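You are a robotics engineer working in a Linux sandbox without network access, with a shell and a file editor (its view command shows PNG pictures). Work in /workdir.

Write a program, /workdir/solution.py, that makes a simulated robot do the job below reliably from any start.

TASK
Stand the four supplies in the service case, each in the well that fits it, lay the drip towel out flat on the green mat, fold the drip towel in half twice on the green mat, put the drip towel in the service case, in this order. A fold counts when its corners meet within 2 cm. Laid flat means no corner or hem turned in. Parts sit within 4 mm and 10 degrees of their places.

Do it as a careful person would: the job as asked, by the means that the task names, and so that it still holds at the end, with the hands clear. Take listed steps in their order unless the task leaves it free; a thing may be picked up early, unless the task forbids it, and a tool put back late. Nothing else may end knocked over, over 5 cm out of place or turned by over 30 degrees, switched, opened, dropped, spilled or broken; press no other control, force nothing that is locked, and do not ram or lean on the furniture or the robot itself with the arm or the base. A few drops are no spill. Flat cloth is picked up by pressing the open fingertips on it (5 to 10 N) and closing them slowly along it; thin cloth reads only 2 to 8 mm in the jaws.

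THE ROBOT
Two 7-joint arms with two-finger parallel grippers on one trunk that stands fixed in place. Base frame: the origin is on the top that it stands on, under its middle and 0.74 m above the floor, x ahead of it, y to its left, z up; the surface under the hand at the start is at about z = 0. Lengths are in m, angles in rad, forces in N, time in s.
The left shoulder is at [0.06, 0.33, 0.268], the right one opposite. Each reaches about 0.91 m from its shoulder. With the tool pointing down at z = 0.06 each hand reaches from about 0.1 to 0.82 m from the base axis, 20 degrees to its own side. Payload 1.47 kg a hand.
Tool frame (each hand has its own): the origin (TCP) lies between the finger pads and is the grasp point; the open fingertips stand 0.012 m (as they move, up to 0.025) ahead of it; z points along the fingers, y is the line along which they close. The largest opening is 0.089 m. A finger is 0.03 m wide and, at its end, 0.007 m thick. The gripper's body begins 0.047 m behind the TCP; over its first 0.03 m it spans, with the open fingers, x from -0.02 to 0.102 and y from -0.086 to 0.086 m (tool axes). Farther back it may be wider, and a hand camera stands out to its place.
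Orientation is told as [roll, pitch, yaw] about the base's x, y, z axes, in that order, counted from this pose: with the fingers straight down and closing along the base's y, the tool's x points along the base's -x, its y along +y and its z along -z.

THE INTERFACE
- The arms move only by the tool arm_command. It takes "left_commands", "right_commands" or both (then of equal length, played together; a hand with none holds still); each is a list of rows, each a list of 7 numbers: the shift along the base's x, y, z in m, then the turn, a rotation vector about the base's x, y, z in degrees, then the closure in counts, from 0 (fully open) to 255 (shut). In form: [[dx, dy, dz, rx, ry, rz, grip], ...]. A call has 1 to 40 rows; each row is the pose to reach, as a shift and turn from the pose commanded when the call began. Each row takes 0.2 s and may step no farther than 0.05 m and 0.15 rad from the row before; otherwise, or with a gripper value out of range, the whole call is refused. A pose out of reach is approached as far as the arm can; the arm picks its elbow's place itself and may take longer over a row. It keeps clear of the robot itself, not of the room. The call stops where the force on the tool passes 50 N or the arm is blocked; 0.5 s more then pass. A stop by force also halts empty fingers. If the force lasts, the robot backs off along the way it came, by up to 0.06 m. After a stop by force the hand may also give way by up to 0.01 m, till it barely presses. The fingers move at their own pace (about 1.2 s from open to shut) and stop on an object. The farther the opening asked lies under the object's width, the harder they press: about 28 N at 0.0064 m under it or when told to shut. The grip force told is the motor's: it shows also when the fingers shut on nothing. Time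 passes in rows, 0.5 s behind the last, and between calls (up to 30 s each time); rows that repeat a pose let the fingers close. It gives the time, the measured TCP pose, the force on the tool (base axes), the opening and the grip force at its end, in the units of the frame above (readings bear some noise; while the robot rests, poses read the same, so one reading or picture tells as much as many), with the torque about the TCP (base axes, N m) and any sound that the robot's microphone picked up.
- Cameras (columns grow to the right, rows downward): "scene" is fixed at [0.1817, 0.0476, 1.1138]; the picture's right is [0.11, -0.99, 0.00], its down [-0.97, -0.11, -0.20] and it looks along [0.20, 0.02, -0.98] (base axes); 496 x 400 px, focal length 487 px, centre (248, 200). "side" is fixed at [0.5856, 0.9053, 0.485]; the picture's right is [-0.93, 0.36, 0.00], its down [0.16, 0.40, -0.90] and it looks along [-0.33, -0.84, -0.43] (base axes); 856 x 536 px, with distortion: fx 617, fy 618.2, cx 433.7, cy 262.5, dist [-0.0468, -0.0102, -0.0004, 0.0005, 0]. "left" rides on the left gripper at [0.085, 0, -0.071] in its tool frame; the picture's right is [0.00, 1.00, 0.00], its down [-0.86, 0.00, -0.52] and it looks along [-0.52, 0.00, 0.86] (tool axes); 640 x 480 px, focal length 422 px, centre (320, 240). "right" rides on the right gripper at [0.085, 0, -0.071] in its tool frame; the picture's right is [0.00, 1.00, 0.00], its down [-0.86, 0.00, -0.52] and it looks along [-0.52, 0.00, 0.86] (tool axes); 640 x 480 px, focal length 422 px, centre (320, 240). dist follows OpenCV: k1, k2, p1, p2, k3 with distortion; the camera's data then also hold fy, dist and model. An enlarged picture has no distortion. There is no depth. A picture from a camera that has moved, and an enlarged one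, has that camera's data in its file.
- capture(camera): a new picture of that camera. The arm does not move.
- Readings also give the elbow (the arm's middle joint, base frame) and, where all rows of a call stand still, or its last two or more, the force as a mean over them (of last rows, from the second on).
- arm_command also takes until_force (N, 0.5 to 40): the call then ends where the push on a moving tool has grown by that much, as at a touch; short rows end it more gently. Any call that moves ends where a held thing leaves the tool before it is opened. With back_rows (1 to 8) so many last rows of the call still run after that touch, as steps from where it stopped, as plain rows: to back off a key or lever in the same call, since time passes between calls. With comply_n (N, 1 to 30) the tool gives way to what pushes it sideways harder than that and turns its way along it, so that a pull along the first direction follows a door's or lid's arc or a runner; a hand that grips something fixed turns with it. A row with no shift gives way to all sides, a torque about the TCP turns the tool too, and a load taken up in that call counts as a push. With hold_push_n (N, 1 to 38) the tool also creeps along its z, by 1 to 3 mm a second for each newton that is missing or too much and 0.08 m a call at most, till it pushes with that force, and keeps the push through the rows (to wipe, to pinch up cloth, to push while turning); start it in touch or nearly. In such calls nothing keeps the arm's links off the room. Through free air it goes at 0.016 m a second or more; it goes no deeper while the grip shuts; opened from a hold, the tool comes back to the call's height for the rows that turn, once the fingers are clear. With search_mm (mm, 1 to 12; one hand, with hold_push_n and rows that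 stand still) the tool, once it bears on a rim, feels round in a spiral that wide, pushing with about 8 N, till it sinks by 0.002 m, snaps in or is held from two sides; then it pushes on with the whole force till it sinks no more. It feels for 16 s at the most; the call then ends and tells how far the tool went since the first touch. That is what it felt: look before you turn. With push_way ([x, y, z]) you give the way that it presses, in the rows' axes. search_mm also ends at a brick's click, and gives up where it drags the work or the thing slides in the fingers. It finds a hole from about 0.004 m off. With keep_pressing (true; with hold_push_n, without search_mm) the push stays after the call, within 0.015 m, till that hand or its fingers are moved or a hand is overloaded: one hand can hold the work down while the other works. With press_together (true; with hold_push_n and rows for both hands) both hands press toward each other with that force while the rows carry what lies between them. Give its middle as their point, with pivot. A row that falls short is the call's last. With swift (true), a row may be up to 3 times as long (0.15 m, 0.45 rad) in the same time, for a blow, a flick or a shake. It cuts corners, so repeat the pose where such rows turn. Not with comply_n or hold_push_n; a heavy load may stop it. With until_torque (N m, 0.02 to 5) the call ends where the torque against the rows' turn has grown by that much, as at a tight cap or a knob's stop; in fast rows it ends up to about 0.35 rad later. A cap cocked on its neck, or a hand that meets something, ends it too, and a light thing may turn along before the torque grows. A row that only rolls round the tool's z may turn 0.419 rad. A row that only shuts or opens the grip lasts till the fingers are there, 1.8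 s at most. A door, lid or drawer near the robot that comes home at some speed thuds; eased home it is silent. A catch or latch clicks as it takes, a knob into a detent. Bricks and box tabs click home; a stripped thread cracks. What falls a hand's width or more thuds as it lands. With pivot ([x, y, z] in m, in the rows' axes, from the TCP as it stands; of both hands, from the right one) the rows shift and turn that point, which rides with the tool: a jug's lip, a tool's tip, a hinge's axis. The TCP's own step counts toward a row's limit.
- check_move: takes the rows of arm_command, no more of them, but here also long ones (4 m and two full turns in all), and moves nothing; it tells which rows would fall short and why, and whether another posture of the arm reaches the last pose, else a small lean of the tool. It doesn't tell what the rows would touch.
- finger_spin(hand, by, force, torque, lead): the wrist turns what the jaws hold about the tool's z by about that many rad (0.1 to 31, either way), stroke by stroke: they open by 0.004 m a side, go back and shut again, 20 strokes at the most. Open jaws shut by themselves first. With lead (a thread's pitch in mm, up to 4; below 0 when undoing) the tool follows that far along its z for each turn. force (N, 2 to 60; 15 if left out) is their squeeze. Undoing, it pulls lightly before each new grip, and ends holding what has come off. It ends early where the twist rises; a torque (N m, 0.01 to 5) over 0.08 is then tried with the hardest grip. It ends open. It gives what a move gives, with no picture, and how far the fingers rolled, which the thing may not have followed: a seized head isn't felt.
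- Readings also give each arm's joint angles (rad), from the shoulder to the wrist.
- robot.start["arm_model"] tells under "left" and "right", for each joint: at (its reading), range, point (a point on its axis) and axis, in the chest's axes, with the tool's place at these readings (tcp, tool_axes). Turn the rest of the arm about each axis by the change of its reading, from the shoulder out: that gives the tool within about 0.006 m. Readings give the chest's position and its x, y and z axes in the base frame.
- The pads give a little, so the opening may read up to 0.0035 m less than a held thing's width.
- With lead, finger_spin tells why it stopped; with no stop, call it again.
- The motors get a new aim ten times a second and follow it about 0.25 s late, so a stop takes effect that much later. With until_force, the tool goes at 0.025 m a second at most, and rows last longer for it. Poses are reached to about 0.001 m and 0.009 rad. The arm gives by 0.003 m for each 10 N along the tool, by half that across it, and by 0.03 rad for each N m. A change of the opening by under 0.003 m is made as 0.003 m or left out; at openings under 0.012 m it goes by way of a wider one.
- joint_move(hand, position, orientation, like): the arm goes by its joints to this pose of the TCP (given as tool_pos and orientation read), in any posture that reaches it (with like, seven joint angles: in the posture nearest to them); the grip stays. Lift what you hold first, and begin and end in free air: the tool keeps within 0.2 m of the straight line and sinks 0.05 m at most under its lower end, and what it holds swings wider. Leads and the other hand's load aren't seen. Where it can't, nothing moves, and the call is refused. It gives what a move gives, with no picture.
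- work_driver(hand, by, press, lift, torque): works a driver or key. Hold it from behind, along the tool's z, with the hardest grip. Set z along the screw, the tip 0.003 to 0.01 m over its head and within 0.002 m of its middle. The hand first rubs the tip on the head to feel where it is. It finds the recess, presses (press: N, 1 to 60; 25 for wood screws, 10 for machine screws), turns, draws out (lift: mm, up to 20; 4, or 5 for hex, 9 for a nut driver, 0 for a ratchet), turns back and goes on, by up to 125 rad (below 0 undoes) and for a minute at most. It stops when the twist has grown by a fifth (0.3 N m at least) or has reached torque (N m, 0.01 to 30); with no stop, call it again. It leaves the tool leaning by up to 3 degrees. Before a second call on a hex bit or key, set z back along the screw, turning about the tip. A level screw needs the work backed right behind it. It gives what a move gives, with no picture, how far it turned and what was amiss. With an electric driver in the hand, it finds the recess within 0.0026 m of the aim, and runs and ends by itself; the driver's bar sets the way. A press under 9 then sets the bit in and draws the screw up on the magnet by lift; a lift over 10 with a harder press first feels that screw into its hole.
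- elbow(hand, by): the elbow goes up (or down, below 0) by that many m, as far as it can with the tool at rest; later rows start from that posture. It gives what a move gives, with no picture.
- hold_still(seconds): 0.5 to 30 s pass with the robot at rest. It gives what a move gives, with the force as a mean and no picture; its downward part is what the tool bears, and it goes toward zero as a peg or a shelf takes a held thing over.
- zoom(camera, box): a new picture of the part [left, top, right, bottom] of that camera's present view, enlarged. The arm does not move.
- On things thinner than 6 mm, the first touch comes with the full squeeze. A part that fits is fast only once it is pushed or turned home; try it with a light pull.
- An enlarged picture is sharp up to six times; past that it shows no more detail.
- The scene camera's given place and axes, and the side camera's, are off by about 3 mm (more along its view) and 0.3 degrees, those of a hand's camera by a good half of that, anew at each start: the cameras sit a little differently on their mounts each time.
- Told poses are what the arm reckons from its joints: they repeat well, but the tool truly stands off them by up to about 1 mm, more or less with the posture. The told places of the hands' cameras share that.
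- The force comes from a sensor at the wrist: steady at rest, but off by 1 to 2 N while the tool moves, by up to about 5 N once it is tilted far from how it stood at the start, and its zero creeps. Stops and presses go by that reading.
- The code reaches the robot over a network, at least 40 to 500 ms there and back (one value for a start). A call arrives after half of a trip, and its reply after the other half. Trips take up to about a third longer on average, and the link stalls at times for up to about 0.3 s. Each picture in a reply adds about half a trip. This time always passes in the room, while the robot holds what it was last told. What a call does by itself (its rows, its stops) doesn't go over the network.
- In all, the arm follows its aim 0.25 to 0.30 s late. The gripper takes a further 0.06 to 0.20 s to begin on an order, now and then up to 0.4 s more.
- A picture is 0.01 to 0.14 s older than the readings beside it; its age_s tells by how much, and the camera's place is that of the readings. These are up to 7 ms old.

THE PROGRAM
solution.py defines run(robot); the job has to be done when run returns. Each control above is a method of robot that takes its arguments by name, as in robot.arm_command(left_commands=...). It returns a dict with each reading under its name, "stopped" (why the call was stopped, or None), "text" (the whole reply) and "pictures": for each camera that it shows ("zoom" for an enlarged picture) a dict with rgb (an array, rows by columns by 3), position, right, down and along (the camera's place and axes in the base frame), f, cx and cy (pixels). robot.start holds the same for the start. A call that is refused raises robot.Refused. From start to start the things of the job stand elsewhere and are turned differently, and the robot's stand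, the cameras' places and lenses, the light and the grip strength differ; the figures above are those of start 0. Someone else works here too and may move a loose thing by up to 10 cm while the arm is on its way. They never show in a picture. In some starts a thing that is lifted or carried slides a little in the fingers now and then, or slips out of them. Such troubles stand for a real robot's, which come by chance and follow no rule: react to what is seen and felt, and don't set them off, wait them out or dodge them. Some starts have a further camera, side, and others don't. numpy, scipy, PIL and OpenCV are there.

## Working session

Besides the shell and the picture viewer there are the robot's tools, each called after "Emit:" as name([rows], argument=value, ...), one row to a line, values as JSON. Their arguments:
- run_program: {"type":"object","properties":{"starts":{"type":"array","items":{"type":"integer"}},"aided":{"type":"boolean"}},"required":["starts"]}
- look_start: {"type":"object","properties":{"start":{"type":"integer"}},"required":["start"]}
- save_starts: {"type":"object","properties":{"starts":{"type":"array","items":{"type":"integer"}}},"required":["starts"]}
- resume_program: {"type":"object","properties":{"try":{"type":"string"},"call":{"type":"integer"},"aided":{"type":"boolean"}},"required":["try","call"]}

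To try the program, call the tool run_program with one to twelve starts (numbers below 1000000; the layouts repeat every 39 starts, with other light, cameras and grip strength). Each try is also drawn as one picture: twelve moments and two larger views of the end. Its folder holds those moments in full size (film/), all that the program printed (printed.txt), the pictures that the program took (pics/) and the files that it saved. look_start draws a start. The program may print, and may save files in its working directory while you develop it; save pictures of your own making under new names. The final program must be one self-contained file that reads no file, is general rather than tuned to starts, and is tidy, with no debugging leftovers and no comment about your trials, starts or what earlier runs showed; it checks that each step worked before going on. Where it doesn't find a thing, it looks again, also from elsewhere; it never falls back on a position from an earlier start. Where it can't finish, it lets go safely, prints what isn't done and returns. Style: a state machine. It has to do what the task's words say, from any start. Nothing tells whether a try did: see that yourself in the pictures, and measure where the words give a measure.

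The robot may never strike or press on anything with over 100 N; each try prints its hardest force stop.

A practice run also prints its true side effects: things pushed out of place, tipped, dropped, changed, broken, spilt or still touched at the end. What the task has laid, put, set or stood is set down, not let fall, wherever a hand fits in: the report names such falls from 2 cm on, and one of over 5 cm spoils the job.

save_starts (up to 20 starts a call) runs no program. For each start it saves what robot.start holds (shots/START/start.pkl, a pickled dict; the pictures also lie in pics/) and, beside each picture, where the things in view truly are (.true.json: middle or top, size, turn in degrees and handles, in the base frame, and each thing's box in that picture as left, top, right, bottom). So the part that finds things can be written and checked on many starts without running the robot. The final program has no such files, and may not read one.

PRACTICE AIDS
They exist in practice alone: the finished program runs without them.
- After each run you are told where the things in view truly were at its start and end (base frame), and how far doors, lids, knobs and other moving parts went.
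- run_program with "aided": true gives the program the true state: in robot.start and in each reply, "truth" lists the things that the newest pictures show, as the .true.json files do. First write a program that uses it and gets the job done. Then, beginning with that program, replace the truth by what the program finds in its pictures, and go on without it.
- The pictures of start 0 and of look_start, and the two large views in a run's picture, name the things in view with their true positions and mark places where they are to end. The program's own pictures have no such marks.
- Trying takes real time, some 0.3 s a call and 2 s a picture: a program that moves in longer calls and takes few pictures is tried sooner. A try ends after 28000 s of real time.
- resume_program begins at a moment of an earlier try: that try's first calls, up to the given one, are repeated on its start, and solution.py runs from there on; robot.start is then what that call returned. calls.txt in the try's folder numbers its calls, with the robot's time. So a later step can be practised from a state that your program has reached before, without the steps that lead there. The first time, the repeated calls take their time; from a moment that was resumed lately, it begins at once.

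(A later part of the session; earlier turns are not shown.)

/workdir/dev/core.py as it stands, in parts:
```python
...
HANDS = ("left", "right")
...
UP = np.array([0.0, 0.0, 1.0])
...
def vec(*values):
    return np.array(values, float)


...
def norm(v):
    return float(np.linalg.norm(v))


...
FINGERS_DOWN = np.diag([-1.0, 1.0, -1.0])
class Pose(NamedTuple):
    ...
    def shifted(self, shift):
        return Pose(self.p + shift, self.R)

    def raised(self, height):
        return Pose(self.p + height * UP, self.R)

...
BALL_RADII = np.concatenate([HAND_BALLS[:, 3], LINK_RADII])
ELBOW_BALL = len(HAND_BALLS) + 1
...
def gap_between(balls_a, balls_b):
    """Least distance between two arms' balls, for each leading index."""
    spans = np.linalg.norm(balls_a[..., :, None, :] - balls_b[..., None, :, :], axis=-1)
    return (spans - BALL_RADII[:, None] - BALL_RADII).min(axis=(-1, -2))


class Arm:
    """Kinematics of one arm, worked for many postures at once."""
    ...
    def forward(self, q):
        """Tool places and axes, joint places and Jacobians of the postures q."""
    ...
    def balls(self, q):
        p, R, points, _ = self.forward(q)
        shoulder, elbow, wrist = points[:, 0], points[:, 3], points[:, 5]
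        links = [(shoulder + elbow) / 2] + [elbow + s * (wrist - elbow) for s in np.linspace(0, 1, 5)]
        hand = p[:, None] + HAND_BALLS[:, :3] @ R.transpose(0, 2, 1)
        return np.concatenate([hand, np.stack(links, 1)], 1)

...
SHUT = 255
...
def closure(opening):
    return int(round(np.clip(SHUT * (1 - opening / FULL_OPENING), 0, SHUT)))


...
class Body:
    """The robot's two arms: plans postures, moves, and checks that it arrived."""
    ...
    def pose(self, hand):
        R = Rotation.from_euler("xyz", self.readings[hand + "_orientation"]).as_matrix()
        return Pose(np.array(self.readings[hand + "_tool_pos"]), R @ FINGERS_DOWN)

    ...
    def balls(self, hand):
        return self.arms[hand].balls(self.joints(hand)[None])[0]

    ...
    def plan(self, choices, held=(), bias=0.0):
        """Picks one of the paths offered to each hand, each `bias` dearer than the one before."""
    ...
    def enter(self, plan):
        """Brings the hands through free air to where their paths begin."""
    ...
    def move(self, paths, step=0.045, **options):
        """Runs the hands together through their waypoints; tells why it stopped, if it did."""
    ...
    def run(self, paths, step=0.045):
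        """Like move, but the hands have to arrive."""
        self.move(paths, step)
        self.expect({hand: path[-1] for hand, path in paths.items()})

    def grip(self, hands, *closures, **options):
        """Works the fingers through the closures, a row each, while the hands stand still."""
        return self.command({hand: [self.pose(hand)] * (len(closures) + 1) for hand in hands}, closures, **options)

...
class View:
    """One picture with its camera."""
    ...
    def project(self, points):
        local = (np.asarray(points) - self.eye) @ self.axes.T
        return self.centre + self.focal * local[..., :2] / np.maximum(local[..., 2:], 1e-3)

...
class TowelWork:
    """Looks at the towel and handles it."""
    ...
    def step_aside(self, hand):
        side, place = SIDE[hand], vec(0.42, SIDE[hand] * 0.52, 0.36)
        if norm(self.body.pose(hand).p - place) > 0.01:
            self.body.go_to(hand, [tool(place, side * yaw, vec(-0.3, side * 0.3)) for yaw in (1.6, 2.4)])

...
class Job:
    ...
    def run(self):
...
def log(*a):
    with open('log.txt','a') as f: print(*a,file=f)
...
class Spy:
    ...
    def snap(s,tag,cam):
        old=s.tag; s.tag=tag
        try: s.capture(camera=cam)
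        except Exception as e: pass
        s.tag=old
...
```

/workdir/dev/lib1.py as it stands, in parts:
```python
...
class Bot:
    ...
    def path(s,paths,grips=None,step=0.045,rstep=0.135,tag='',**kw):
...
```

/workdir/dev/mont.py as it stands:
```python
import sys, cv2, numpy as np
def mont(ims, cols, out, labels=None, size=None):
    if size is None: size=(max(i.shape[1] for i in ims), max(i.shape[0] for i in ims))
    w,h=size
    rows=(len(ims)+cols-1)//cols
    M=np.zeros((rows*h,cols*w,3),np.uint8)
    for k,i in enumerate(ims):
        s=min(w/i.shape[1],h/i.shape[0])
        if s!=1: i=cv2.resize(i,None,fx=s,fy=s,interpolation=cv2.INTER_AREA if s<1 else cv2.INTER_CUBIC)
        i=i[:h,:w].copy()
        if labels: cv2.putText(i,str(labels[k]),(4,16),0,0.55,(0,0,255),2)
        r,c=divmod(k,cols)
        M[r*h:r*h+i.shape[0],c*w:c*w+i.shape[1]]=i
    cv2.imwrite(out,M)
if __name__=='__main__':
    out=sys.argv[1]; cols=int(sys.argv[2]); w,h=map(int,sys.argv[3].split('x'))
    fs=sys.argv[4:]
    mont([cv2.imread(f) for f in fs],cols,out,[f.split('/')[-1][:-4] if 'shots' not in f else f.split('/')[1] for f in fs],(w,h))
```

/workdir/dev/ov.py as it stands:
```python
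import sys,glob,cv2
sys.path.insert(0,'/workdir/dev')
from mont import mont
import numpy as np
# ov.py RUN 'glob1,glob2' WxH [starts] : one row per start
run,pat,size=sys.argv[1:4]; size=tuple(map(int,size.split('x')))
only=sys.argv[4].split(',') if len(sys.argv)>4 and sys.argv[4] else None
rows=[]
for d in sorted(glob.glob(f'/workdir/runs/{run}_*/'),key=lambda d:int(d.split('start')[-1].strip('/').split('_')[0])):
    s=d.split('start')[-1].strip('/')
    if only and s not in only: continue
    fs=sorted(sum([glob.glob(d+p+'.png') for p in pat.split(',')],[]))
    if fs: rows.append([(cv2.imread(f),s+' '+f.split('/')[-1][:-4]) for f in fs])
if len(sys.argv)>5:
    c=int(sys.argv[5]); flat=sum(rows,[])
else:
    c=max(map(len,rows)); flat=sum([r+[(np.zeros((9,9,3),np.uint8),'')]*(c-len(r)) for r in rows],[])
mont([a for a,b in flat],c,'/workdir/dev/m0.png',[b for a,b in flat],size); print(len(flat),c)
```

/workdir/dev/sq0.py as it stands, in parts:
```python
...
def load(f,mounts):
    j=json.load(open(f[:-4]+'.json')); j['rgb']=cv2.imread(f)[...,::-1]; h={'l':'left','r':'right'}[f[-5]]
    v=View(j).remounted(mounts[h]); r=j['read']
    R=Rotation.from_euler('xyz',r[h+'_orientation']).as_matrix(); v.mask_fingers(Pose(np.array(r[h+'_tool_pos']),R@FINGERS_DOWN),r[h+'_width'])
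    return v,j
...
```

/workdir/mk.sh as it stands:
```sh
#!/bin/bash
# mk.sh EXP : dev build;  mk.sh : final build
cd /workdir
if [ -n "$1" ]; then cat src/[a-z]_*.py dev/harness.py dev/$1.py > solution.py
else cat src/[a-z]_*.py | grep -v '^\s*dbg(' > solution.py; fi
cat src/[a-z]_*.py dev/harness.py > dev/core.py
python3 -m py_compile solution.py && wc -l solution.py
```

```bash
cd /workdir; cat > dev/exp23.py <<'E'

def experiment(spy,S):
    b=Body(spy); R=lambda o:Rotation.from_euler('xyz',o).as_matrix()@FINGERS_DOWN
    dx=0.0
    L=Pose(vec(0.302,-0.02,0.16),R([0,0.25,3.13])); Rr=Pose(vec(0.432,-0.021,0.22),R([0,-0.43,3.13]))
    TowelWork(b).step_aside('right')
    b.enter(b.plan({'left':[[L.raised(0.06),L]],'right':[[Rr,Rr.raised(-0.09)]]}))
    b.grip(['left'],SHUT); b.run({'left':[L]}); b.grip(['right'],closure(0.05))
    for k in range(3):
        b.move({'right':[Rr.raised(-0.093)]},0.025); b.move({'right':[Rr]},0.025)
    for pitch,dz in ((-0.43,0),(-0.43,-0.03),(-0.43,-0.06),(-0.43,-0.093),(-0.24,-0.06),(-0.24,-0.093)):
        P=Pose(Rr.p+dz*UP,R([0,pitch,3.13]))
        b.move({'right':[P]})
        s=b.move({'right':[P.shifted(vec(-0.06,0,0))]},0.004,until_force=3.0)
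        log('clear',pitch,dz,round(P.p[0]-b.pose('right').p[0],4),'model',gap_between(b.balls('left'),b.balls('right')),s)
        if dz==-0.06: spy.snap('touch','side') if 'side' in spy.start['pictures'] else 0
        b.move({'right':[P]})
E
./mk.sh exp23
```

```text
2135 solution.py
```

Emit:
run_program(starts=[4])

```text
start 4: the program ran to its end; ended at 62 s after 32 calls; force stops 0; side effects: none; picture: runs/039_start4/film.png
truly, at the start (base frame, m): service case middle [0.332, 0.338, 0.015], turned -152.0 degrees; inhibitor bottle middle [0.541, 0.366, 0.04], turned 95.0 degrees; dye dropper middle [0.536, 0.418, 0.036], turned 95.0 degrees; test strip tub middle [0.55, 0.253, 0.032], turned 95.0 degrees; power bridge middle [0.546, 0.31, 0.024], turned 145.0 degrees; drip towel middle [0.405, -0.298, 0.02], its own corners [[0.458, -0.345, 0.001], [0.438, -0.245, 0.001], [0.395, -0.196, 0.001], [0.272, -0.372, 0.001]], 27% lying open; green mat top [0.37, 0.015, 0.0], turned -90.0 degrees; service case top [0.343, 0.316, 0.004], turned -152.0 degrees; brown supply tray middle [0.543, 0.338, 0.005], turned 95.0 degrees; fan nut middle [0.404, 0.52, 0.012], turned -90.0 degrees; fan nut middle [0.446, 0.52, 0.012], turned -90.0 degrees; fan nut middle [0.362, 0.52, 0.012], turned -90.0 degrees; fan nut middle [0.488, 0.52, 0.012], turned -90.0 degrees; fan hub middle [0.298, 0.52, 0.014], turned 90.0 degrees; radiator fan middle [0.345, 0.635, 0.013], turned 94.0 degrees
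truly, at the end (base frame, m): service case middle [0.332, 0.338, 0.015], turned -152.0 degrees; inhibitor bottle middle [0.541, 0.366, 0.04], turned 95.0 degrees; dye dropper middle [0.536, 0.418, 0.036], turned 95.0 degrees; test strip tub middle [0.55, 0.253, 0.032], turned 95.0 degrees; power bridge middle [0.546, 0.31, 0.024], turned 145.0 degrees; drip towel middle [0.405, -0.298, 0.02], its own corners [[0.458, -0.345, 0.001], [0.438, -0.245, 0.001], [0.395, -0.196, 0.001], [0.272, -0.372, 0.001]], 27% lying open; green mat top [0.37, 0.015, 0.0], turned -90.0 degrees; service case top [0.343, 0.316, 0.004], turned -152.0 degrees; brown supply tray middle [0.543, 0.338, 0.005], turned 95.0 degrees
```

```bash
cd /workdir; grep "clear\|STOP" runs/039_start4/log.txt | grep -v until | cut -c1-250; grep "#" runs/039_start4/log.txt | sed -n 2,5p | cut -c1-250; python3 dev/ov.py 039 'x*touch*' 856x536 "" 2
```

```text
clear -0.43 0 0.0506 model -0.010795055729402668 stopped in row 16 (right hand): the force on the tool changed by as much as was asked (hand on the other arm); the commanded pose now lies on the row's line, as far along as the tool got
clear -0.43 -0.03 0.0569 model -0.018741923556444037 stopped in row 15 (right hand): the force on the tool changed by as much as was asked (hand on the other arm); the commanded pose now lies on the row's line, as far along as the tool got
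clear -0.43 -0.06 0.0365 model -0.005026190754595969 stopped in row 11 (right hand): the force on the tool changed by as much as was asked (hand on the other arm); the commanded pose now lies on the row's line, as far along as the tool got
clear -0.43 -0.093 0.0498 model -0.020998574467776962 stopped in row 15 (right hand): the force on the tool changed by as much as was asked (hand on the other arm); the commanded pose now lies on the row's line, as far along as the tool got
clear -0.24 -0.06 0.019 model -0.007165699828287908 stopped in row 7 (right hand): the force on the tool changed by as much as was asked (hand on the other arm); the commanded pose now lies on the row's line, as far along as the tool got
clear -0.24 -0.093 0.0298 model -0.027042567309443426 stopped in row 10 (right hand): the force on the tool changed by as much as was asked (hand on the other arm); the commanded pose now lies on the row's line, as far along as the tool got
  #2 [8.3/9] joint  dq=0.11 | l [ 0.302 -0.02   0.22 ] [-0.    0.25  3.13] F=[-0.1 -0.1 -0.1] w=0.0889 g=0.0 q=[ 1.8 -0.3 -0.7  2.3 -0.5  1.   1.4]  
  #3 [12.7/15] joint  dq=0.02 | r [ 0.432 -0.021  0.22 ] [-0.   -0.43  3.13] F=[ 0.2 -1.   0.2] w=0.0889 g=0.2 q=[0.3 0.4 0.4 1.6 0.1 1.5 0.6]  
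  #4 [14.9/18] arm_c1  | l [ 0.302 -0.02   0.22 ] [-0.    0.25  3.13] F=[-0.2  0.   0. ] w=0.0 g=21.5 q=[ 1.8 -0.3 -0.7  2.3 -0.5  1.   1.4]  
  #5 [16.2/21] arm_c2  | l [ 0.303 -0.02   0.16 ] [-0.    0.25  3.13] F=[-0.3 -0.2 -0.3] w=0.0 g=22.0 q=[ 1.8 -0.2 -0.8  2.4 -0.5  0.8  1.4]  
2 2
```

View /workdir/dev/m0.png

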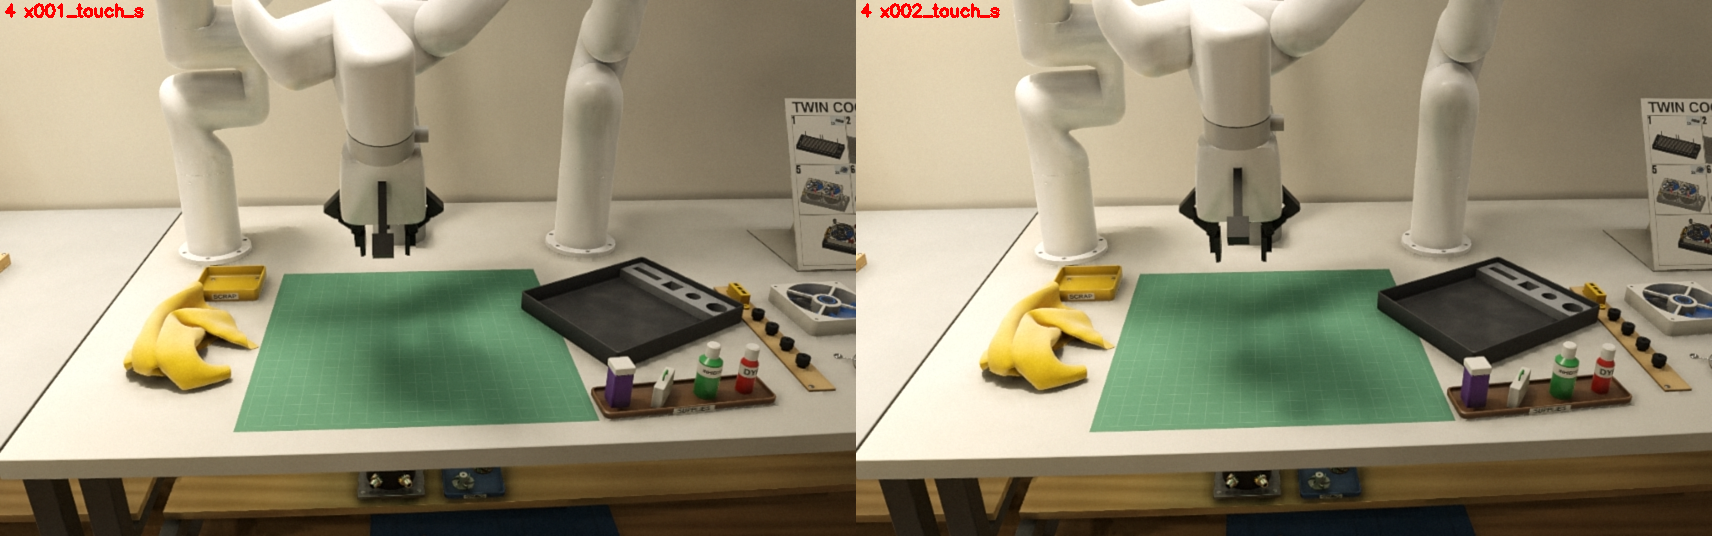

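```bash
cd /workdir; for s in 84551 123852 154567 175610; do echo "=== $s layout $((s%39))"; grep -v "x0\|x1" runs/038_start$s/log.txt | grep -B6 -A1 "SETBACK the .* \(arm\|hand\)" | sed -e 's/g=[0-9.]* //g' -e 's/  */ /g' | cut -c1-330 | head -30; done
```

```text
=== 84551 layout 38
transfer option -0.45
transfer option -0.45
enter 3.74 [('left', 2)]
 #25 [64.6/95] joint dq=0.04 | l [0.621 0.479 0.592] [ 2.45 1.14 -1.52] F=[0.6 0.7 0.7] w=0.0888 q=[-1.7 1.2 2. 1.8 0.6 0.5 -1.3] 
 #26 joint_move REFUSED it found no way there; nothing moved
 #27 joint_move REFUSED it found no way there; nothing moved
SETBACK the left arm cannot go there
STATE SURVEY
=== 123852 layout 27
 #30 [62.0/99] joint dq=0.31 | l [0.184 0.454 0.231] [ 0. -0.44 -2.7 ] F=[ 0. -0.3 0.5] w=0.0887 q=[-2. 0.9 2. 2.4 2.6 -1.7 -2.3] 
 #31 [64.0/102] arm_c2 | l [0.202 0.385 0.181] [-0.01 -0.46 -2.7 ] F=[ 0.4 -0.4 0.3] w=0.0887 q=[-2.1 0.2 1.9 2.4 3. -1.2 -2.8] 
 #32 [65.9/104] arm_c3 | l [0.201 0.387 0.126] [ 0.01 -0.45 -2.7 ] F=[ 0.4 -0.5 0.2] w=0.0281 q=[-1.7 0.3 1.4 2.5 2.9 -1.1 -2.8] 
 #33 [67.1/106] hold_ {'seconds': 0.5} | l [0.201 0.387 0.126] [ 0.01 -0.45 -2.7 ] F=[ 0.5 -0.5 0.1] w=0.0281 q=[-1.7 0.3 1.4 2.5 2.9 -1.1 -2.8] | r [ 0.42 -0.52 0.36] [ 0.3 0.3 -1.55] F=[ 0.2 -0.6 0.9] w=0.0887 q=[-1. -0.3 0.2 2. 0.5 1.4 -2.4] 
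well look power bridge <[0.258 0.413 0. ] y-2.70 s0.67>
 #35 [68.6/109] arm_c19 | l [0.201 0.386 0.157] [ 0. -0.45 -2.7 ] F=[ 0.2 -0.3 0.4] w=0.0281 q=[-1.9 0.3 1.7 2.5 2.9 -1.2 -2.7] ["left hand out of reach, approached as far as the arm can: row 2 (row 2: the arm would meet the robot's body; short by 0.024 m and 0.0 rad)"]
SETBACK the left hand did not arrive
STATE SURVEY
--
transfer option -0.2
transfer option 0.5
transfer option 0.5
enter 1.37 [('left', 1)]
 #94 joint_move REFUSED it found no way there; nothing moved
 #95 joint_move REFUSED it found no way there; nothing moved
SETBACK the left arm cannot go there
STATE SURVEY
=== 154567 layout 10
transfer option 0.0
transfer option 0.0
enter 3.23 [('left', 2)]
 #25 [56.2/85] joint dq=0.03 | l [0.619 0.179 0.312] [-0.03 1.02 2.83] F=[-0.1 -0.2 -1.1] w=0.0889 q=[-1.2 0.3 1.7 2.2 1.3 -0.4 -1.4] 
 #26 joint_move REFUSED it found no way there; nothing moved
 #27 joint_move REFUSED it found no way there; nothing moved
SETBACK the left arm cannot go there
STATE SURVEY
--
transfer option 0.25
transfer option 0.25
transfer option -0.2
transfer option -0.2
enter 1.78 [('left', 1)]
 #85 [184.1/272] joint dq=0.31 | l [0.289 0.327 0.226] [0.12 0.54 1. ] F=[-0.1 0.3 0. ] w=0.0889 q=[-2. 1.2 2.1 2.4 -0.4 1.7 -1.6] STOP stopped (left hand): the arm was blocked (forearm on something outside); the commanded pose is now the measured one ['the left forearm leant on something, up to 54 N', 'hardest press of base, tr
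SETBACK the left hand did not arrive
STATE SURVEY
=== 175610 layout 32
spread plan 2.15 Ff 66 4.6
act spread [[0.423, -0.253], [0.257, -0.32]]
enter 4.6 [('right', 2), ('left', 1)]
 #193 [528.0/1121] joint dq=0.06 | r [ 0.522 -0.567 0.253] [ 0.39 -0.74 -1.45] F=[-0.6 0.1 0.3] w=0.0883 q=[-0.9 -0.2 0.4 2.4 -1.1 0.3 -1.3] 
 #194 joint_move REFUSED it found no way there; nothing moved
 #195 joint_move REFUSED it found no way there; nothing moved
SETBACK the right arm cannot go there
STATE INSPECT
```

```bash
cd /workdir; cat src/f_supplies.py
```

```text
# ---------------------------------------------------------------- the case and the supplies

FLOOR = 0.004                     # height of the floors of the supply tray, the case and its wells
RIM = 0.02                        # height of the wells' rims
CASE_SIZE = vec(0.204, 0.256)
CASE_MIDDLE = vec(0.0, 0.1006)    # the case's own axes begin at the row of wells, and x runs along it
COMPARTMENT_MIDDLE = vec(0.0, 0.1246)
COMPARTMENT_SIZE = vec(0.196, 0.199)
ROUND = 12                        # turns at which a round thing may be taken
GREEN, PURPLE, RED = ((-1, 1, 0), (0, 1, -1)), ((1, -1, 0), (0, -1, 1)), ((1, -2, 1), (1, 0, -1))


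def block(size, low, high, centre=(0.0, 0.0)):
    return Solid(ring(size, low, centre), ring(size, high, centre))


def flask(width, shoulder, neck, top):
    return Model([Solid(ring(width, 0), ring(width, shoulder), ring(0.0163, neck)), block(0.0161, neck, top)])


class Supply(NamedTuple):
    name: str
    model: Model
    width: float                  # between the fingers
    symmetry: int                 # the number of turns about its axis in which it looks the same
    tint: tuple                   # weights of red, green and blue; its colour makes both sums high
    spot: tuple                   # size and height of the coloured part
    least_score: float            # its edges match at least this well where it truly is
    grip: float                   # height of the fingertips over its foot
    well_size: object
    well_x: float

    def turns(self):
        return np.arange(self.symmetry) * 2 * np.pi / self.symmetry

    def slides(self, shift, spin):
        return slides(shift, spin * (self.symmetry != ROUND))

    def well(self, case):
        return case.times(upright(vec(self.well_x, 0, FLOOR), 0.0))

    def grasp(self, pitch):
        """The tool's pose in the supply's axes; with a pitch above zero the hand camera rises over it."""
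        return tool(vec(0, 0, self.grip + 0.025 * np.cos(pitch) + 0.015 * abs(np.sin(pitch))), 0.0, (pitch, 0.0))


SUPPLIES = (
    Supply("power bridge", Model([block((0.052, 0.012), 0, 0.029)]),
           0.012, 2, GREEN, (0.0017, 0.04), 0.42, 0.018, (0.0541, 0.0143), 0.0638),
    Supply("test strip tub", Model([block((0.0235, 0.0235), 0, 0.047), block((0.0245, 0.0245), 0.047, 0.055)]),
           0.025, 4, PURPLE, (0.005, 0.029), 0.32, 0.029, (0.0262, 0.0262), 0.011),
    Supply("dye dropper", flask(0.021, 0.043, 0.049, 0.063),
           0.021, ROUND, RED, (0.006, 0.032), 0.41, 0.029, 0.0229, -0.0297),
    Supply("inhibitor bottle", flask(0.028, 0.048, 0.0555, 0.07),
           0.028, ROUND, GREEN, (0.008, 0.044), 0.4, 0.029, 0.0298, -0.0726))
WALLS = Model([block((0.004, CASE_SIZE[1]), 0, 0.03, CASE_MIDDLE + (x, 0)) for x in (-0.1, 0.1)]
              + [block((CASE_SIZE[0], 0.004), 0, 0.03, CASE_MIDDLE + (0, y)) for y in (-0.126, 0.126)])
CASE = Model(WALLS.solids + [block((0.196, 0.0485), 0, RIM, (0, 0.0008))])
STRIP = Model(CASE.solids[-1:], [ring(supply.well_size, RIM, (supply.well_x, 0)) for supply in SUPPLIES])


def footprint(pose, middle, size):
    return Square(pose.place(at(middle, 0))[:2], heading(pose.R[:, 0]), size)


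def case_guesses(view):
    """Poses at which the picture shows a dark box with a lighter strip full of dark holes."""
    cell, points = 2 * MAP_CELL, map_points(RIM)[::2, ::2]
    light = view.sample(blur(np.log(np.float32(view.rgb).mean(2) + 40), 1), points)
    light = np.where(view.sees(points), light, np.median(light[view.sees(points)]))
    offsets, found = np.moveaxis(np.mgrid[-60:61, -60:61], 0, -1) * cell, []
    for angle in np.radians(np.arange(0, 360, 4)):
        local = Square(vec(0, 0), angle, CASE_SIZE).local(offsets) + CASE_MIDDLE
        outside = Square(CASE_MIDDLE, 0.0, CASE_SIZE).beyond(local)
        holes = np.any([Square(vec(supply.well_x, 0), 0.0, supply.well_size * vec(0.7, 0.7)).beyond(local) < 0
                        for supply in SUPPLIES], 0)
        strip = (outside < -0.004) & (local[..., 1] < 0.023) & ~holes
        parts = ((outside > 0.004) & (outside < 0.018), 1), ((outside < 0) & (local[..., 1] > 0.03), -1), (strip, 1), (holes, -1)
        scores = cv2.filter2D(light, -1, np.float32(sum(sign * part / part.sum() for part, sign in parts)))
        centre = points[np.unravel_index(scores.argmax(), scores.shape)][:2]
        found.append((scores.max(), angle, Square(centre, angle, CASE_SIZE).place(*-CASE_MIDDLE)))
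    return [upright(at(origin, 0), angle) for _, angle, origin in sorted(found, key=lambda f: -f[0])[:4]]


def fit_case(view, pose, shift, spin, others=()):
    return Thing(STRIP, pose).fitted([view], slides(shift, spin), [Thing(WALLS, pose), *others])


def colour_spots(view, supply, others):
    """Points at which the picture shows spots of the supply's colour, the clearest first."""
    size, height = supply.spot
    sigma = size * view.focal / view.eye[2]
    tint = blur((np.log(np.float32(view.rgb) + 30) @ np.float32(supply.tint).T).min(2), sigma).clip(-0.05)
    spots = (tint - cv2.morphologyEx(tint, cv2.MORPH_OPEN, np.ones((int(6 * sigma),) * 2))) * view.clear
    rows, columns = np.nonzero((spots == ndimage.maximum_filter(spots, 21)) & (spots > 0.07))
    order = np.argsort(-spots[rows, columns])
    points = [at(point, height) for point in view.on_plane(np.column_stack([columns, rows])[order], height)]
    return [point for point in points if not any(other.hides(view.eye, point[None], 0.003)[0] for other in others)]


def find_supply(view, supply, last, others):
    """The supply where it was last seen, or else at a spot of its colour; it has no score if it is at neither."""
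    if last:
        found = last.fitted([view], supply.slides(0.004, 0.05), others)
        if found.score > supply.least_score:
            return found
    yaws = [0.0] if supply.symmetry == ROUND else np.arange(0, 2 * np.pi / supply.symmetry, 0.3)
    for spot in colour_spots(view, supply, [other for other in others if other.model is not CASE])[:4]:
        found = best_of(Thing(supply.model, upright(at(spot, FLOOR), yaw)).fitted([view], supply.slides(0.013, 0.2), others)
                        for yaw in yaws).fitted([view], supply.slides(0.008, 0.05), others)
        if found.score > supply.least_score:
            return found
    return best_of([])


def hand_points(opening):
    """Points on the fingers, the gripper's body and its camera, in the tool's axes."""
    fingers = [(x, side * (opening / 2 + y), z) for x in (-0.015, 0, 0.015) for side in (-1, 1)
               for z, thickness in ((0.024, 0.007), (0.01, 0.009), (-0.005, 0.012), (-0.02, 0.02), (-0.035, 0.03))
               for y in (0, thickness)]
    body = [(x, y, -0.047) for x in (-0.02, 0.02) for y in np.linspace(-0.06, 0.06, 7)]
    return np.array(fingers + body + [(x, y, -0.047) for x in np.linspace(0.06, 0.105, 4) for y in (-0.02, 0, 0.02)])


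# ---------------------------------------------------------------- standing the supplies

PITCHES = (0.0, 0.25, -0.2, 0.5, 0.75, -0.45)
APPROACH_ROOM = 0.016             # the jaws open this much wider than a supply to come down round it
RELEASE_ROOM = 0.008
CARRY_LOW, CARRY_HIGH = 0.038, 0.083      # a supply is lifted this far to clear the case, or the other supplies
CLOSE_LOOK = 0.075
ABOVE = 0.13
LOOKOUTS = ((0.03, 0.37, 0.46), (0.13, 0.33, 0.36), (-0.04, 0.33, 0.38), (0.08, 0.22, 0.38), (0.08, 0.5, 0.38))
CASE_SCORE = 0.45


class Transfer(NamedTuple):
    """A supply's way to its well: the tool's pose in its axes, at both ends, and how high it is carried."""
    grasp: Pose
    pick: Pose
    place: Pose
    lift: float

    def to_supply(self):
        return [self.place.raised(ABOVE), self.pick.raised(ABOVE), self.pick.raised(CLOSE_LOOK)]

    def to_well(self):
        return [self.pick.raised(self.lift), self.place.raised(self.lift), self.place.raised(RIM - FLOOR + 0.008)]

    def way_out(self):
        return [self.place.raised(CLOSE_LOOK), self.place.raised(ABOVE).toward(self.pick.raised(ABOVE), 0.5)]

    def waypoints(self):
        return ([self.place.raised(ABOVE), self.place.raised(CLOSE_LOOK)] + self.to_supply() + [self.pick]
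                + self.to_well() + [self.place] + self.way_out())


class SupplyWork:
    """Finds the case and the supplies, and stands them in their wells with the left hand."""

    def __init__(self, body):
        self.body = body
        self.case = None
        self.things = {}
        self.seated = set()
        self.just_seated = None

    def others(self, supply):
        return [Thing(CASE, self.case)] + [thing for name, thing in self.things.items() if name != supply.name]

    def waiting(self):
        return [supply for supply in SUPPLIES if supply.name not in self.seated]

    def lookouts(self, mat, first):
        """Pictures of the table to the left of the mat, from one place after another."""
        for ahead, left, height in np.roll(LOOKOUTS, -first, 0):
            aim = mat.place(ahead, left)
            eye = at(aim + vec(max(0.0, 0.4 - aim[0]), -0.04), height)
            self.body.go_to("left", [camera_pose(eye, at(aim, 0), vec(x, y)) for y in (-1, 1) for x in (0, -0.5, 0.5)])
            if self.body.opening("left") < 0.085:
                self.body.grip(["left"], 0)
            yield self.body.picture("left")

    def locate_case(self, view):
        """Finds the case in the picture, if it is there; the seated supplies go where it goes."""
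        things = self.things.values()
        found = fit_case(view, self.case, 0.004, 0.03, things) if self.case else best_of([])
        if found.score < CASE_SCORE + 0.1:
            found = best_of([found] + [fit_case(view, guess, 0.008, 0.06, things) for guess in case_guesses(view)])
        dbg('case', found)
        if found.score < CASE_SCORE:
            return False
        if self.just_seated and norm(self.just_seated.well(found.pose).p - self.just_seated.well(self.case).p) < 0.008:
            self.seated.add(self.just_seated.name)
        self.case, self.just_seated = found.pose, None
        self.things.update({supply.name: Thing(supply.model, supply.well(self.case))
                            for supply in SUPPLIES if supply.name in self.seated})
        return True

    def survey(self, mat, first):
        """Looks till it has seen the case and the supplies that still wait, or has looked everywhere."""
        things = None
        for view in self.lookouts(mat, first):
            if things is None and self.locate_case(view):
                things = {name: self.things[name] for name in self.seated}
            for supply in self.waiting()[::-1]:
                if things is not None and supply.name not in things:
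                    found = find_supply(view, supply, self.things.get(supply.name), [Thing(CASE, self.case), *things.values()])
                    dbg('found', supply.name, found)
                    if found.score:
                        things[supply.name] = found
            if things and len(things) == len(SUPPLIES):
                break
        if things is None:
            raise Setback("the service case is not in view")
        self.things = things

    def obstacles(self):
        """Balls that stand for the case and for the supplies."""
        return {"case": footprint(self.case, CASE_MIDDLE, CASE_SIZE).wall_balls(0.03),
                **{name: thing.balls(0.003) for name, thing in self.things.items()}}

    def compartment(self):
        return footprint(self.case, COMPARTMENT_MIDDLE, COMPARTMENT_SIZE)

    def clearance(self, supply, poses, points):
        cloud = np.vstack([pose.place(points) for pose in poses])
        return min(other.distance(cloud) for other in self.others(supply))

    def transfer(self, supply, grasp, pick, place):
        """The transfer on which the supply is carried as low as it can be."""
        load = np.vstack([hand_points(supply.width), grasp.local(supply.model.solids[0].spots)])
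        low = subdivide({"left": [pick.raised(CARRY_LOW), place.raised(CARRY_LOW)]}, 0.008, 0.1)["left"]
        return Transfer(grasp, pick, place, CARRY_LOW if self.clearance(supply, low, load) > 0.007 else CARRY_HIGH)

    def tool_poses(self, supply, pose, grasp, room):
        """The tool poses that hold the supply at this pose with the hand clear of other things, the easiest first."""
        arm, found = self.body.arms["left"], []
        for turned in supply.turns():
            held = pose.spun(turned).times(grasp)
            if self.clearance(supply, [held, held.raised(0.02)], hand_points(supply.width + room)) > 0.001:
                q = arm.postures(held, self.body.joints("left"))
                if len(q):
                    found.append((np.percentile(arm.strain(q, arm.balls(q)), 15), held))
        return sorted((option for option in found if option[0] < UNFIT), key=lambda option: option[0])

    def transfers(self, supply):
        """Plans by which to move the supply to its well, each with its transfer."""
        standing, options = self.things[supply.name].pose, []
        for pitch in PITCHES:
            places = self.tool_poses(supply, supply.well(self.case), supply.grasp(pitch), RELEASE_ROOM)
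            options += [(strain + 1.5 * pitch ** 2 - 0.1 * pitch, pitch, place) for strain, place in places[:2]]
            if options and min(option[0] for option in options) < 0.1:
                break
        for _, pitch, place in sorted(options, key=lambda option: option[0]):
            grasp = supply.grasp(pitch)
            picks = sorted(self.tool_poses(supply, standing, grasp, APPROACH_ROOM + 0.004),
                           key=lambda option: option[0] + norm(rotvec_between(option[1].R, place.R)))
            for _, pick in picks[:3]:
                transfer = self.transfer(supply, grasp, pick, place)
                dbg('transfer option', pitch)
                yield self.body.plan({"left": [transfer.waypoints()]}), transfer
        yield NO_PLAN, None

    def sight_well(self, supply, place):
        """Looks at the well from close by; returns the tool pose that seats the supply."""
        self.body.run({"left": [place.raised(CLOSE_LOOK)]}, 0.02)
        case = fit_case(self.body.picture("left"), self.case, 0.006, 0.03, self.things.values())
        dbg('well look', supply.name, case)
        if case.score < 0.4:
            raise Setback("the service case is no longer there")
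        place, self.case = case.pose.times(self.case.inverse()).times(place), case.pose
        return place

    def sight_supply(self, supply, transfer):
        """Looks at the supply from close by; returns the tool pose that takes it."""
        self.body.run({"left": transfer.to_supply()}, 0.03)
        view, others = self.body.picture("left"), self.others(supply)
        expected = Thing(supply.model, transfer.pick.times(transfer.grasp.inverse()))
        seen = best_of(expected.fitted([view], supply.slides(shift, 0.1), others) for shift in (0.005, 0.012))
        dbg('close look', supply.name, seen)
        if seen.score < supply.least_score:
            self.things[supply.name] = find_supply(view, supply, None, others)
            if not self.things[supply.name].score:
                del self.things[supply.name]
            raise Setback(f"the {supply.name} is no longer there")
        self.things[supply.name] = seen
        return seen.pose.times(transfer.grasp)

    def holds(self, supply):
        return self.body.grips["left"] == SHUT and -0.005 < self.body.opening("left") - supply.width < 0.003

    def take(self, supply, pick):
        if self.body.move({"left": [pick.raised(0.055), pick]}, 0.01, until_force=5.0):
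            raise Setback(f"the hand met something on its way to the {supply.name}")
        self.body.grip(["left"], SHUT)
        if not self.holds(supply):
            raise Setback(f"the {supply.name} is not squarely in the fingers")

    def seat(self, supply, place):
        """Lowers the held supply into its well, feeling for it if it meets the rim; tells if it is down."""
        body = self.body
        body.move({"left": [place.raised(-0.006)]}, 0.0022, until_force=4.0)
        dbg('lowered', round(body.pose("left").p[2] - place.p[2], 4))
        if body.pose("left").p[2] > place.p[2] + 0.004 and self.holds(supply):
            body.grip(["left"], SHUT, SHUT, hold_push_n=9.0, search_mm=4.0, push_way=[0, 0, -1])
            dbg('searched', body.pose("left").p - place.p)
        return body.pose("left").p[2] < place.p[2] + 0.008 and self.holds(supply)

    def release(self, supply, grasp):
        body = self.body
        self.things[supply.name] = Thing(supply.model, body.pose("left").times(grasp.inverse()).at_height(FLOOR))
        body.grip(["left"], closure(supply.width + RELEASE_ROOM))
        body.run({"left": [body.pose("left").raised(0.045)]}, 0.015)

    def set_aside(self, supply, transfer):
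        """Stands the held supply on the floor of the compartment, or else where it stood, to take it afresh."""
        body, spot = self.body, transfer.place.shifted(self.case.R @ at(COMPARTMENT_MIDDLE - (supply.well_x, 0), 0))
        if (self.clearance(supply, [spot], hand_points(supply.width + APPROACH_ROOM)) < 0.003
                or body.plan({"left": [[body.pose("left"), spot.raised(CARRY_HIGH), spot]]}, held=["left"]) is NO_PLAN):
            spot = transfer.pick
        height = spot.p[2] + CARRY_HIGH
        body.move({"left": [body.pose("left").at_height(height), spot.at_height(height), spot.raised(0.02)]}, 0.025)
        body.move({"left": [spot.raised(-0.012)]}, 0.003, until_force=4.0)
        self.release(supply, transfer.grasp)

    def stand(self, supply):
        """Moves one supply to its well."""
        body = self.body
        plan, transfer = handiest(self.transfers(supply), 1.5)
        body.enter(plan)
        body.grips["left"] = closure(supply.width + APPROACH_ROOM)
        transfer = transfer._replace(place=self.sight_well(supply, transfer.place))
        transfer = transfer._replace(pick=self.sight_supply(supply, transfer))
        self.take(supply, transfer.pick)
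        arrived = not body.move({"left": transfer.to_well()}, 0.02)
        if not (arrived and self.seat(supply, transfer.place)):
            if self.holds(supply):
                self.set_aside(supply, transfer)
            raise Setback(f"the {supply.name} did not go into its well")
        self.release(supply, transfer.grasp)
        self.just_seated = supply
        body.move({"left": transfer.way_out()})
```

```bash
cd /workdir; grep -v "x0\|x1" runs/038_start154567/log.txt | grep -B22 -A8 "arm was blocked" | grep "#\|enter" | sed -e 's/g=[0-9.]* //g' -e 's/  */ /g' -e 's/| r .*//' | cut -c1-520; grep -h "leant\|blocked" runs/*/log.txt | wc -l; grep -l "leant on\|was blocked" runs/*/log.txt; grep -c REFUSED runs/0[23]*/log.txt | grep -v ":0"; grep calib runs/038_start154567/log.txt | cut -c1-60
```

```text
 #76 [163.1/239] arm_c15 | l [0.324 0.383 0.086] [-0. 0.5 0.05] F=[-0.1 -0.3 0. ] w=0.0274 q=[-1.7 1.2 1.7 2.4 -0.9 1.7 -2.4] 
 #77 [166.4/245] arm_c14 {'until_force': 4.0} | l [0.324 0.382 0.062] [0. 0.49 0.05] F=[-0.8 0.2 0.7] w=0.0274 q=[-1.7 1.2 1.6 2.4 -1. 1.7 -2.4] STOP stopped in row 13 (left hand): the force on the tool changed by as much as was asked; the commanded pose now lies on the 
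 #78 [167.8/247] arm_c1 | l [0.324 0.382 0.062] [0. 0.49 0.05] F=[-0.4 0.1 0.2] w=0.0365 q=[-1.7 1.2 1.6 2.4 -1. 1.7 -2.4] 
 #79 [169.1/248] arm_c3 | l [0.324 0.382 0.107] [0. 0.49 0.05] F=[-0.2 0.3 -0.2] w=0.0365 q=[-1.7 1.2 1.7 2.4 -0.9 1.7 -2.4] 
 #80 [170.8/250] arm_c4 | l [0.432 0.34 0.192] [-0. 0.5 0.02] F=[-0.5 0.1 0. ] w=0.0365 q=[-1.3 1. 1.7 1.9 -0.7 1.9 -2.4] 
enter 0.25 [('left', 1)]
 #81 [173.6/254] joint dq=0.01 | l [0.4 0.338 0.359] [0. 0.46 1.57] F=[0. 0.1 0. ] w=0.0365 q=[-1.8 1.2 2.2 2.1 -0.5 1.7 -0.9] 
 #82 [175.4/255] arm_c1 | l [0.4 0.338 0.359] [0. 0.46 1.57] F=[-0.2 0.3 -0.1] w=0.0889 q=[-1.8 1.2 2.2 2.1 -0.5 1.7 -0.9] 
 #83 [176.6/257] hold_ {'seconds': 0.5} | l [0.4 0.338 0.359] [0. 0.46 1.57] F=[-0.3 0.5 -0.1] w=0.0889 q=[-1.8 1.2 2.2 2.1 -0.5 1.7 -0.9] 
enter 1.78 [('left', 1)]
 #85 [184.1/272] joint dq=0.31 | l [0.289 0.327 0.226] [0.12 0.54 1. ] F=[-0.1 0.3 0. ] w=0.0889 q=[-2. 1.2 2.1 2.4 -0.4 1.7 -1.6] STOP stopped (left hand): the arm was blocked (forearm on something outside); the commanded pose is now the measured one ['the left forearm leant on something, up to 54 N', 'hardest press of base, trunk or arm so far: 53 N', 'stops so far: 1']
enter 0.15 [('left', 1)]
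 #86 [185.9/274] joint dq=0.01 | l [0.5 0.3 0.26] [0.01 0.44 1.57] F=[-0.2 0. -0.2] w=0.0889 q=[-1.6 0.9 1.8 2.1 -0.4 1.2 -1.2] ['hardest press of base, trunk or arm so far: 53 N', 'stops so far: 1']
 #87 [187.1/276] hold_ {'seconds': 0.5} | l [0.499 0.301 0.26 ] [-0. 0.43 1.57] F=[-0.3 0.1 -0.5] w=0.0889 q=[-1.6 0.9 1.8 2.1 -0.4 1.2 -1.2] 
enter 0.14 [('left', 1)]
 #89 [190.8/284] joint dq=0.03 | l [0.381 0.3 0.282] [0.19 0.43 1.65] F=[-0.3 0.1 -0.1] w=0.0889 q=[-1.9 1.1 2.1 2.3 -0.4 1.5 -1. ] ['hardest press of base, trunk or arm so far: 53 N', 'stops so far: 1']
23
runs/006_start1/log.txt
runs/006_start2/log.txt
runs/008_start0/log.txt
runs/009_start16/log.txt
runs/009_start4/log.txt
runs/015_start16/log.txt
runs/017_start1/log.txt
runs/024_start1/log.txt
runs/024_start20/log.txt
runs/028_start9/log.txt
runs/029_start9/log.txt
runs/038_start154567/log.txt
runs/024_start0/log.txt:1
runs/024_start3/log.txt:1
runs/024_start4/log.txt:1
runs/028_start29/log.txt:1
runs/029_start17/log.txt:2
runs/029_start9/log.txt:2
runs/038_start123852/log.txt:3
runs/038_start154567/log.txt:2
runs/038_start175610/log.txt:2
runs/038_start489037/log.txt:1
runs/038_start607411/log.txt:1
runs/038_start637059/log.txt:1
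runs/038_start84551/log.txt:3
calib [ 0.37  -0.037  0.     0.419  0.419  0.    -0.     0.0
```

```bash
cd /workdir; for d in 009_start16 009_start4 015_start16 017_start1 024_start1 024_start20 028_start9 029_start9; do echo "== $d $(grep -o 'calib \[[ 0-9.-]*' runs/$d/log.txt | cut -c1-24)"; grep -m1 "leant on\|was blocked" runs/$d/log.txt | sed -e 's/g=[0-9.]* //g' -e 's/  */ /g' -e 's/F=[^]]*]//g' | cut -c1-420; done; grep -h -B1 REFUSED runs/0[23]*/log.txt | grep -o "REFUSED.*" | sort | uniq -c; cat > dev/bl.py <<'E'
import sys,pickle; sys.path.insert(0,'/workdir/dev')
from core import *
st=pickle.load(open('/workdir/shots/10/start.pkl','rb')); a=Arm('left',st)
print(a.low,a.high)
for q in ([-1.8,1.2,2.2,2.1,-0.5,1.7,-0.9],[-2.,1.2,2.1,2.4,-0.4,1.7,-1.6]):
    q=np.array([q]); print(a.forward(q)[2][0]); print(a.balls(q)[0,10:])
E
python3 dev/bl.py; ls shots/10/pics
```

```text
== 009_start16 
 #113 [212.4/551] joint dq=3.00 | r [ 0.427 -0.448 0.514] [ 0.84 0.56 -2.06]  w=0.0887 q=[ 0.7 -1.2 -0.5 2.3 -0.8 1. -0.5] STOP stopped (right hand): the arm was blocked (upper arm on something outside); the commanded pose is now the measured one ['the right upper arm leant on something, up to 53 N', 'hardest press of base, trunk or arm so far: 50 N', 'stops so far: 1']
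== 009_start4 
 #126 [309.2/891] arm_c8 | l [0.422 0.523 0.196] [-0.3 0.28 1.55]  w=0.0889 q=[ 0.9 -1.3 -1.3 2.3 -1. 1.3 -1.4] | r [ 0.268 -0.219 0.028] [-0.01 0.02 -2.55]  w=0.0161 q=[-2.2 0.4 2.5 3.1 -0.5 0.4 0.2] STOP stopped in row 6 (left hand): the arm was blocked (forearm on something outside); the commanded pose is now the measured ['the left forearm leant on something, up to 49 N', 'hardest press of base, trunk or arm so f
== 015_start16 
 #15 [153.9/54] joint dq=0.13 | l [0.42 0.52 0.36] [-0.3 0.31 1.56]  w=0.0 q=[-1.9 1.5 2.3 2. -0.9 1.8 -1.2] ['the left upper arm leant on something, up to 30 N', 'hardest press of base, trunk or arm so far: 36 N']
== 017_start1 
 #41 [91.1/559] joint dq=0.40 | l [0.42 0.52 0.36] [-0.3 0.3 1.55]  w=0.0888 q=[ 1. -1.2 -1. 2. -0.7 1.6 -1.4] ['the left upper arm leant on something, up to 5 N']
== 024_start1 calib [ 0.368 -0.185  0.
 #24 [56.6/89] joint dq=0.03 | l [0.552 0.139 0.194] [-0. 0.36 -2.99]  w=0.0888 q=[ 2.2 -1. -1.4 2.1 -1.4 1.4 1.4] ['the left upper arm leant on something, up to 4 N']
== 024_start20 calib [ 0.32   0.065  0.
 #106 [286.6/800] arm_c6 {'hold_push_n': 7.0} | l [0.426 0.183 0.063] [0. 0.1 0.05]  w=0.0 q=[-1.1 1.1 1.5 2.3 -1.1 1.3 -1.9] | r [0.261 0.177 0.088] [ 0.02 -0.1 0.09]  w=0.0 q=[ 0.9 1. 0.7 1.1 2.4 -1.2 1.5] ['the left upper arm leant on something, up to 42 N', 'hardest press of base, trunk or arm so far: 42 N']
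== 028_start9 calib [ 0.37  -0.034 -0.
 #59 [144.8/242] arm_c14 | l [0.223 0.335 0.101] [ 0. -0.45 3.12]  w=0.0248 q=[-1.9 1.4 1.9 2.8 -0.9 1.8 0.9] ['the left forearm leant on something, up to 4 N']
== 029_start9 calib [ 0.37  -0.034 -0.
 #63 [131.2/215] joint dq=0.26 | l [0.21 0.441 0.243] [0.01 0.5 0.02]  w=0.0888 q=[-2. 1.4 2.2 2.4 -0.6 2.2 -2.4] ['the left forearm leant on something, up to 28 N']
     21 REFUSED it found no way there; nothing moved
[-3.054 -2.025 -3.054 -0.052 -3.054 -1.658 -3.054] [3.054 2.059 3.054 3.159 3.054 3.107 3.054]
[[ 0.06   0.33   0.268]
 [ 0.06   0.33   0.268]
 [-0.002  0.596  0.374]
 [ 0.042  0.595  0.403]
 [ 0.344  0.49   0.548]
 [ 0.344  0.49   0.548]
 [ 0.4    0.41   0.473]]
[[0.051 0.462 0.335]
 [0.042 0.595 0.403]
 [0.117 0.569 0.439]
 [0.193 0.542 0.475]
 [0.269 0.516 0.512]
 [0.344 0.49  0.548]]
[[ 0.06   0.33   0.268]
 [ 0.06   0.33   0.268]
 [-0.054  0.578  0.374]
 [-0.008  0.588  0.399]
 [ 0.318  0.474  0.462]
 [ 0.318  0.474  0.462]
 [ 0.349  0.394  0.374]]
[[ 0.026  0.459  0.333]
 [-0.008  0.588  0.399]
 [ 0.073  0.56   0.415]
 [ 0.155  0.531  0.43 ]
 [ 0.236  0.503  0.446]
 [ 0.318  0.474  0.462]]
000_left.json
000_left.png
000_left.true.json
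000_right.json
000_right.png
000_right.true.json
000_scene.json
000_scene.png
000_scene.true.json
000_side.json
000_side.png
000_side.true.json
```

```bash
cd /workdir; cat > dev/bo.py <<'E'
import sys,pickle,glob; sys.path.insert(0,'/workdir/dev')
from core import *
from mont import mont
ims=[];names=[];c=[]
for S in range(40):
    st=pickle.load(open(f'/workdir/shots/{S}/start.pkl','rb'))
    if 'side' not in st['pictures']: continue
    v=View(st['pictures']['side']); H,W=v.rgb.shape[:2]
    for h in HANDS:
        a=Arm(h,st); q=np.array([st[h+'_joint angles']]); u=v.project(a.balls(q)[0][ELBOW_BALL]); c.append((min(u[1],u[0],W-u[0]),S,h))
for m,S,h in sorted(c)[::-1][:6]:
    st=pickle.load(open(f'/workdir/shots/{S}/start.pkl','rb')); v=View(st['pictures']['side']); im=np.ascontiguousarray(v.rgb[...,::-1])
    for h in HANDS:
        a=Arm(h,st); q=np.array([st[h+'_joint angles']]); p,R,pts,J=a.forward(q)
        for b,r in zip(a.balls(q)[0][4:],BALL_RADII[4:]):
            u=v.project(b); cv2.circle(im,tuple(np.int32(u)),int(v.focal*r/norm(b-v.eye)),(255,0,0),1)
        for j in (1,3,5):
            cv2.arrowedLine(im,tuple(np.int32(v.project(pts[0,j]))),tuple(np.int32(v.project(pts[0,j]+0.12*J[0,3:,j]))),(0,0,255),2)
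    ims.append(im); names.append(f'{S} {m:.0f}')
mont(ims,3,'/workdir/dev/m0.png',names,(640,400))
E
python3 dev/bo.py
```

```text
(no output)
```

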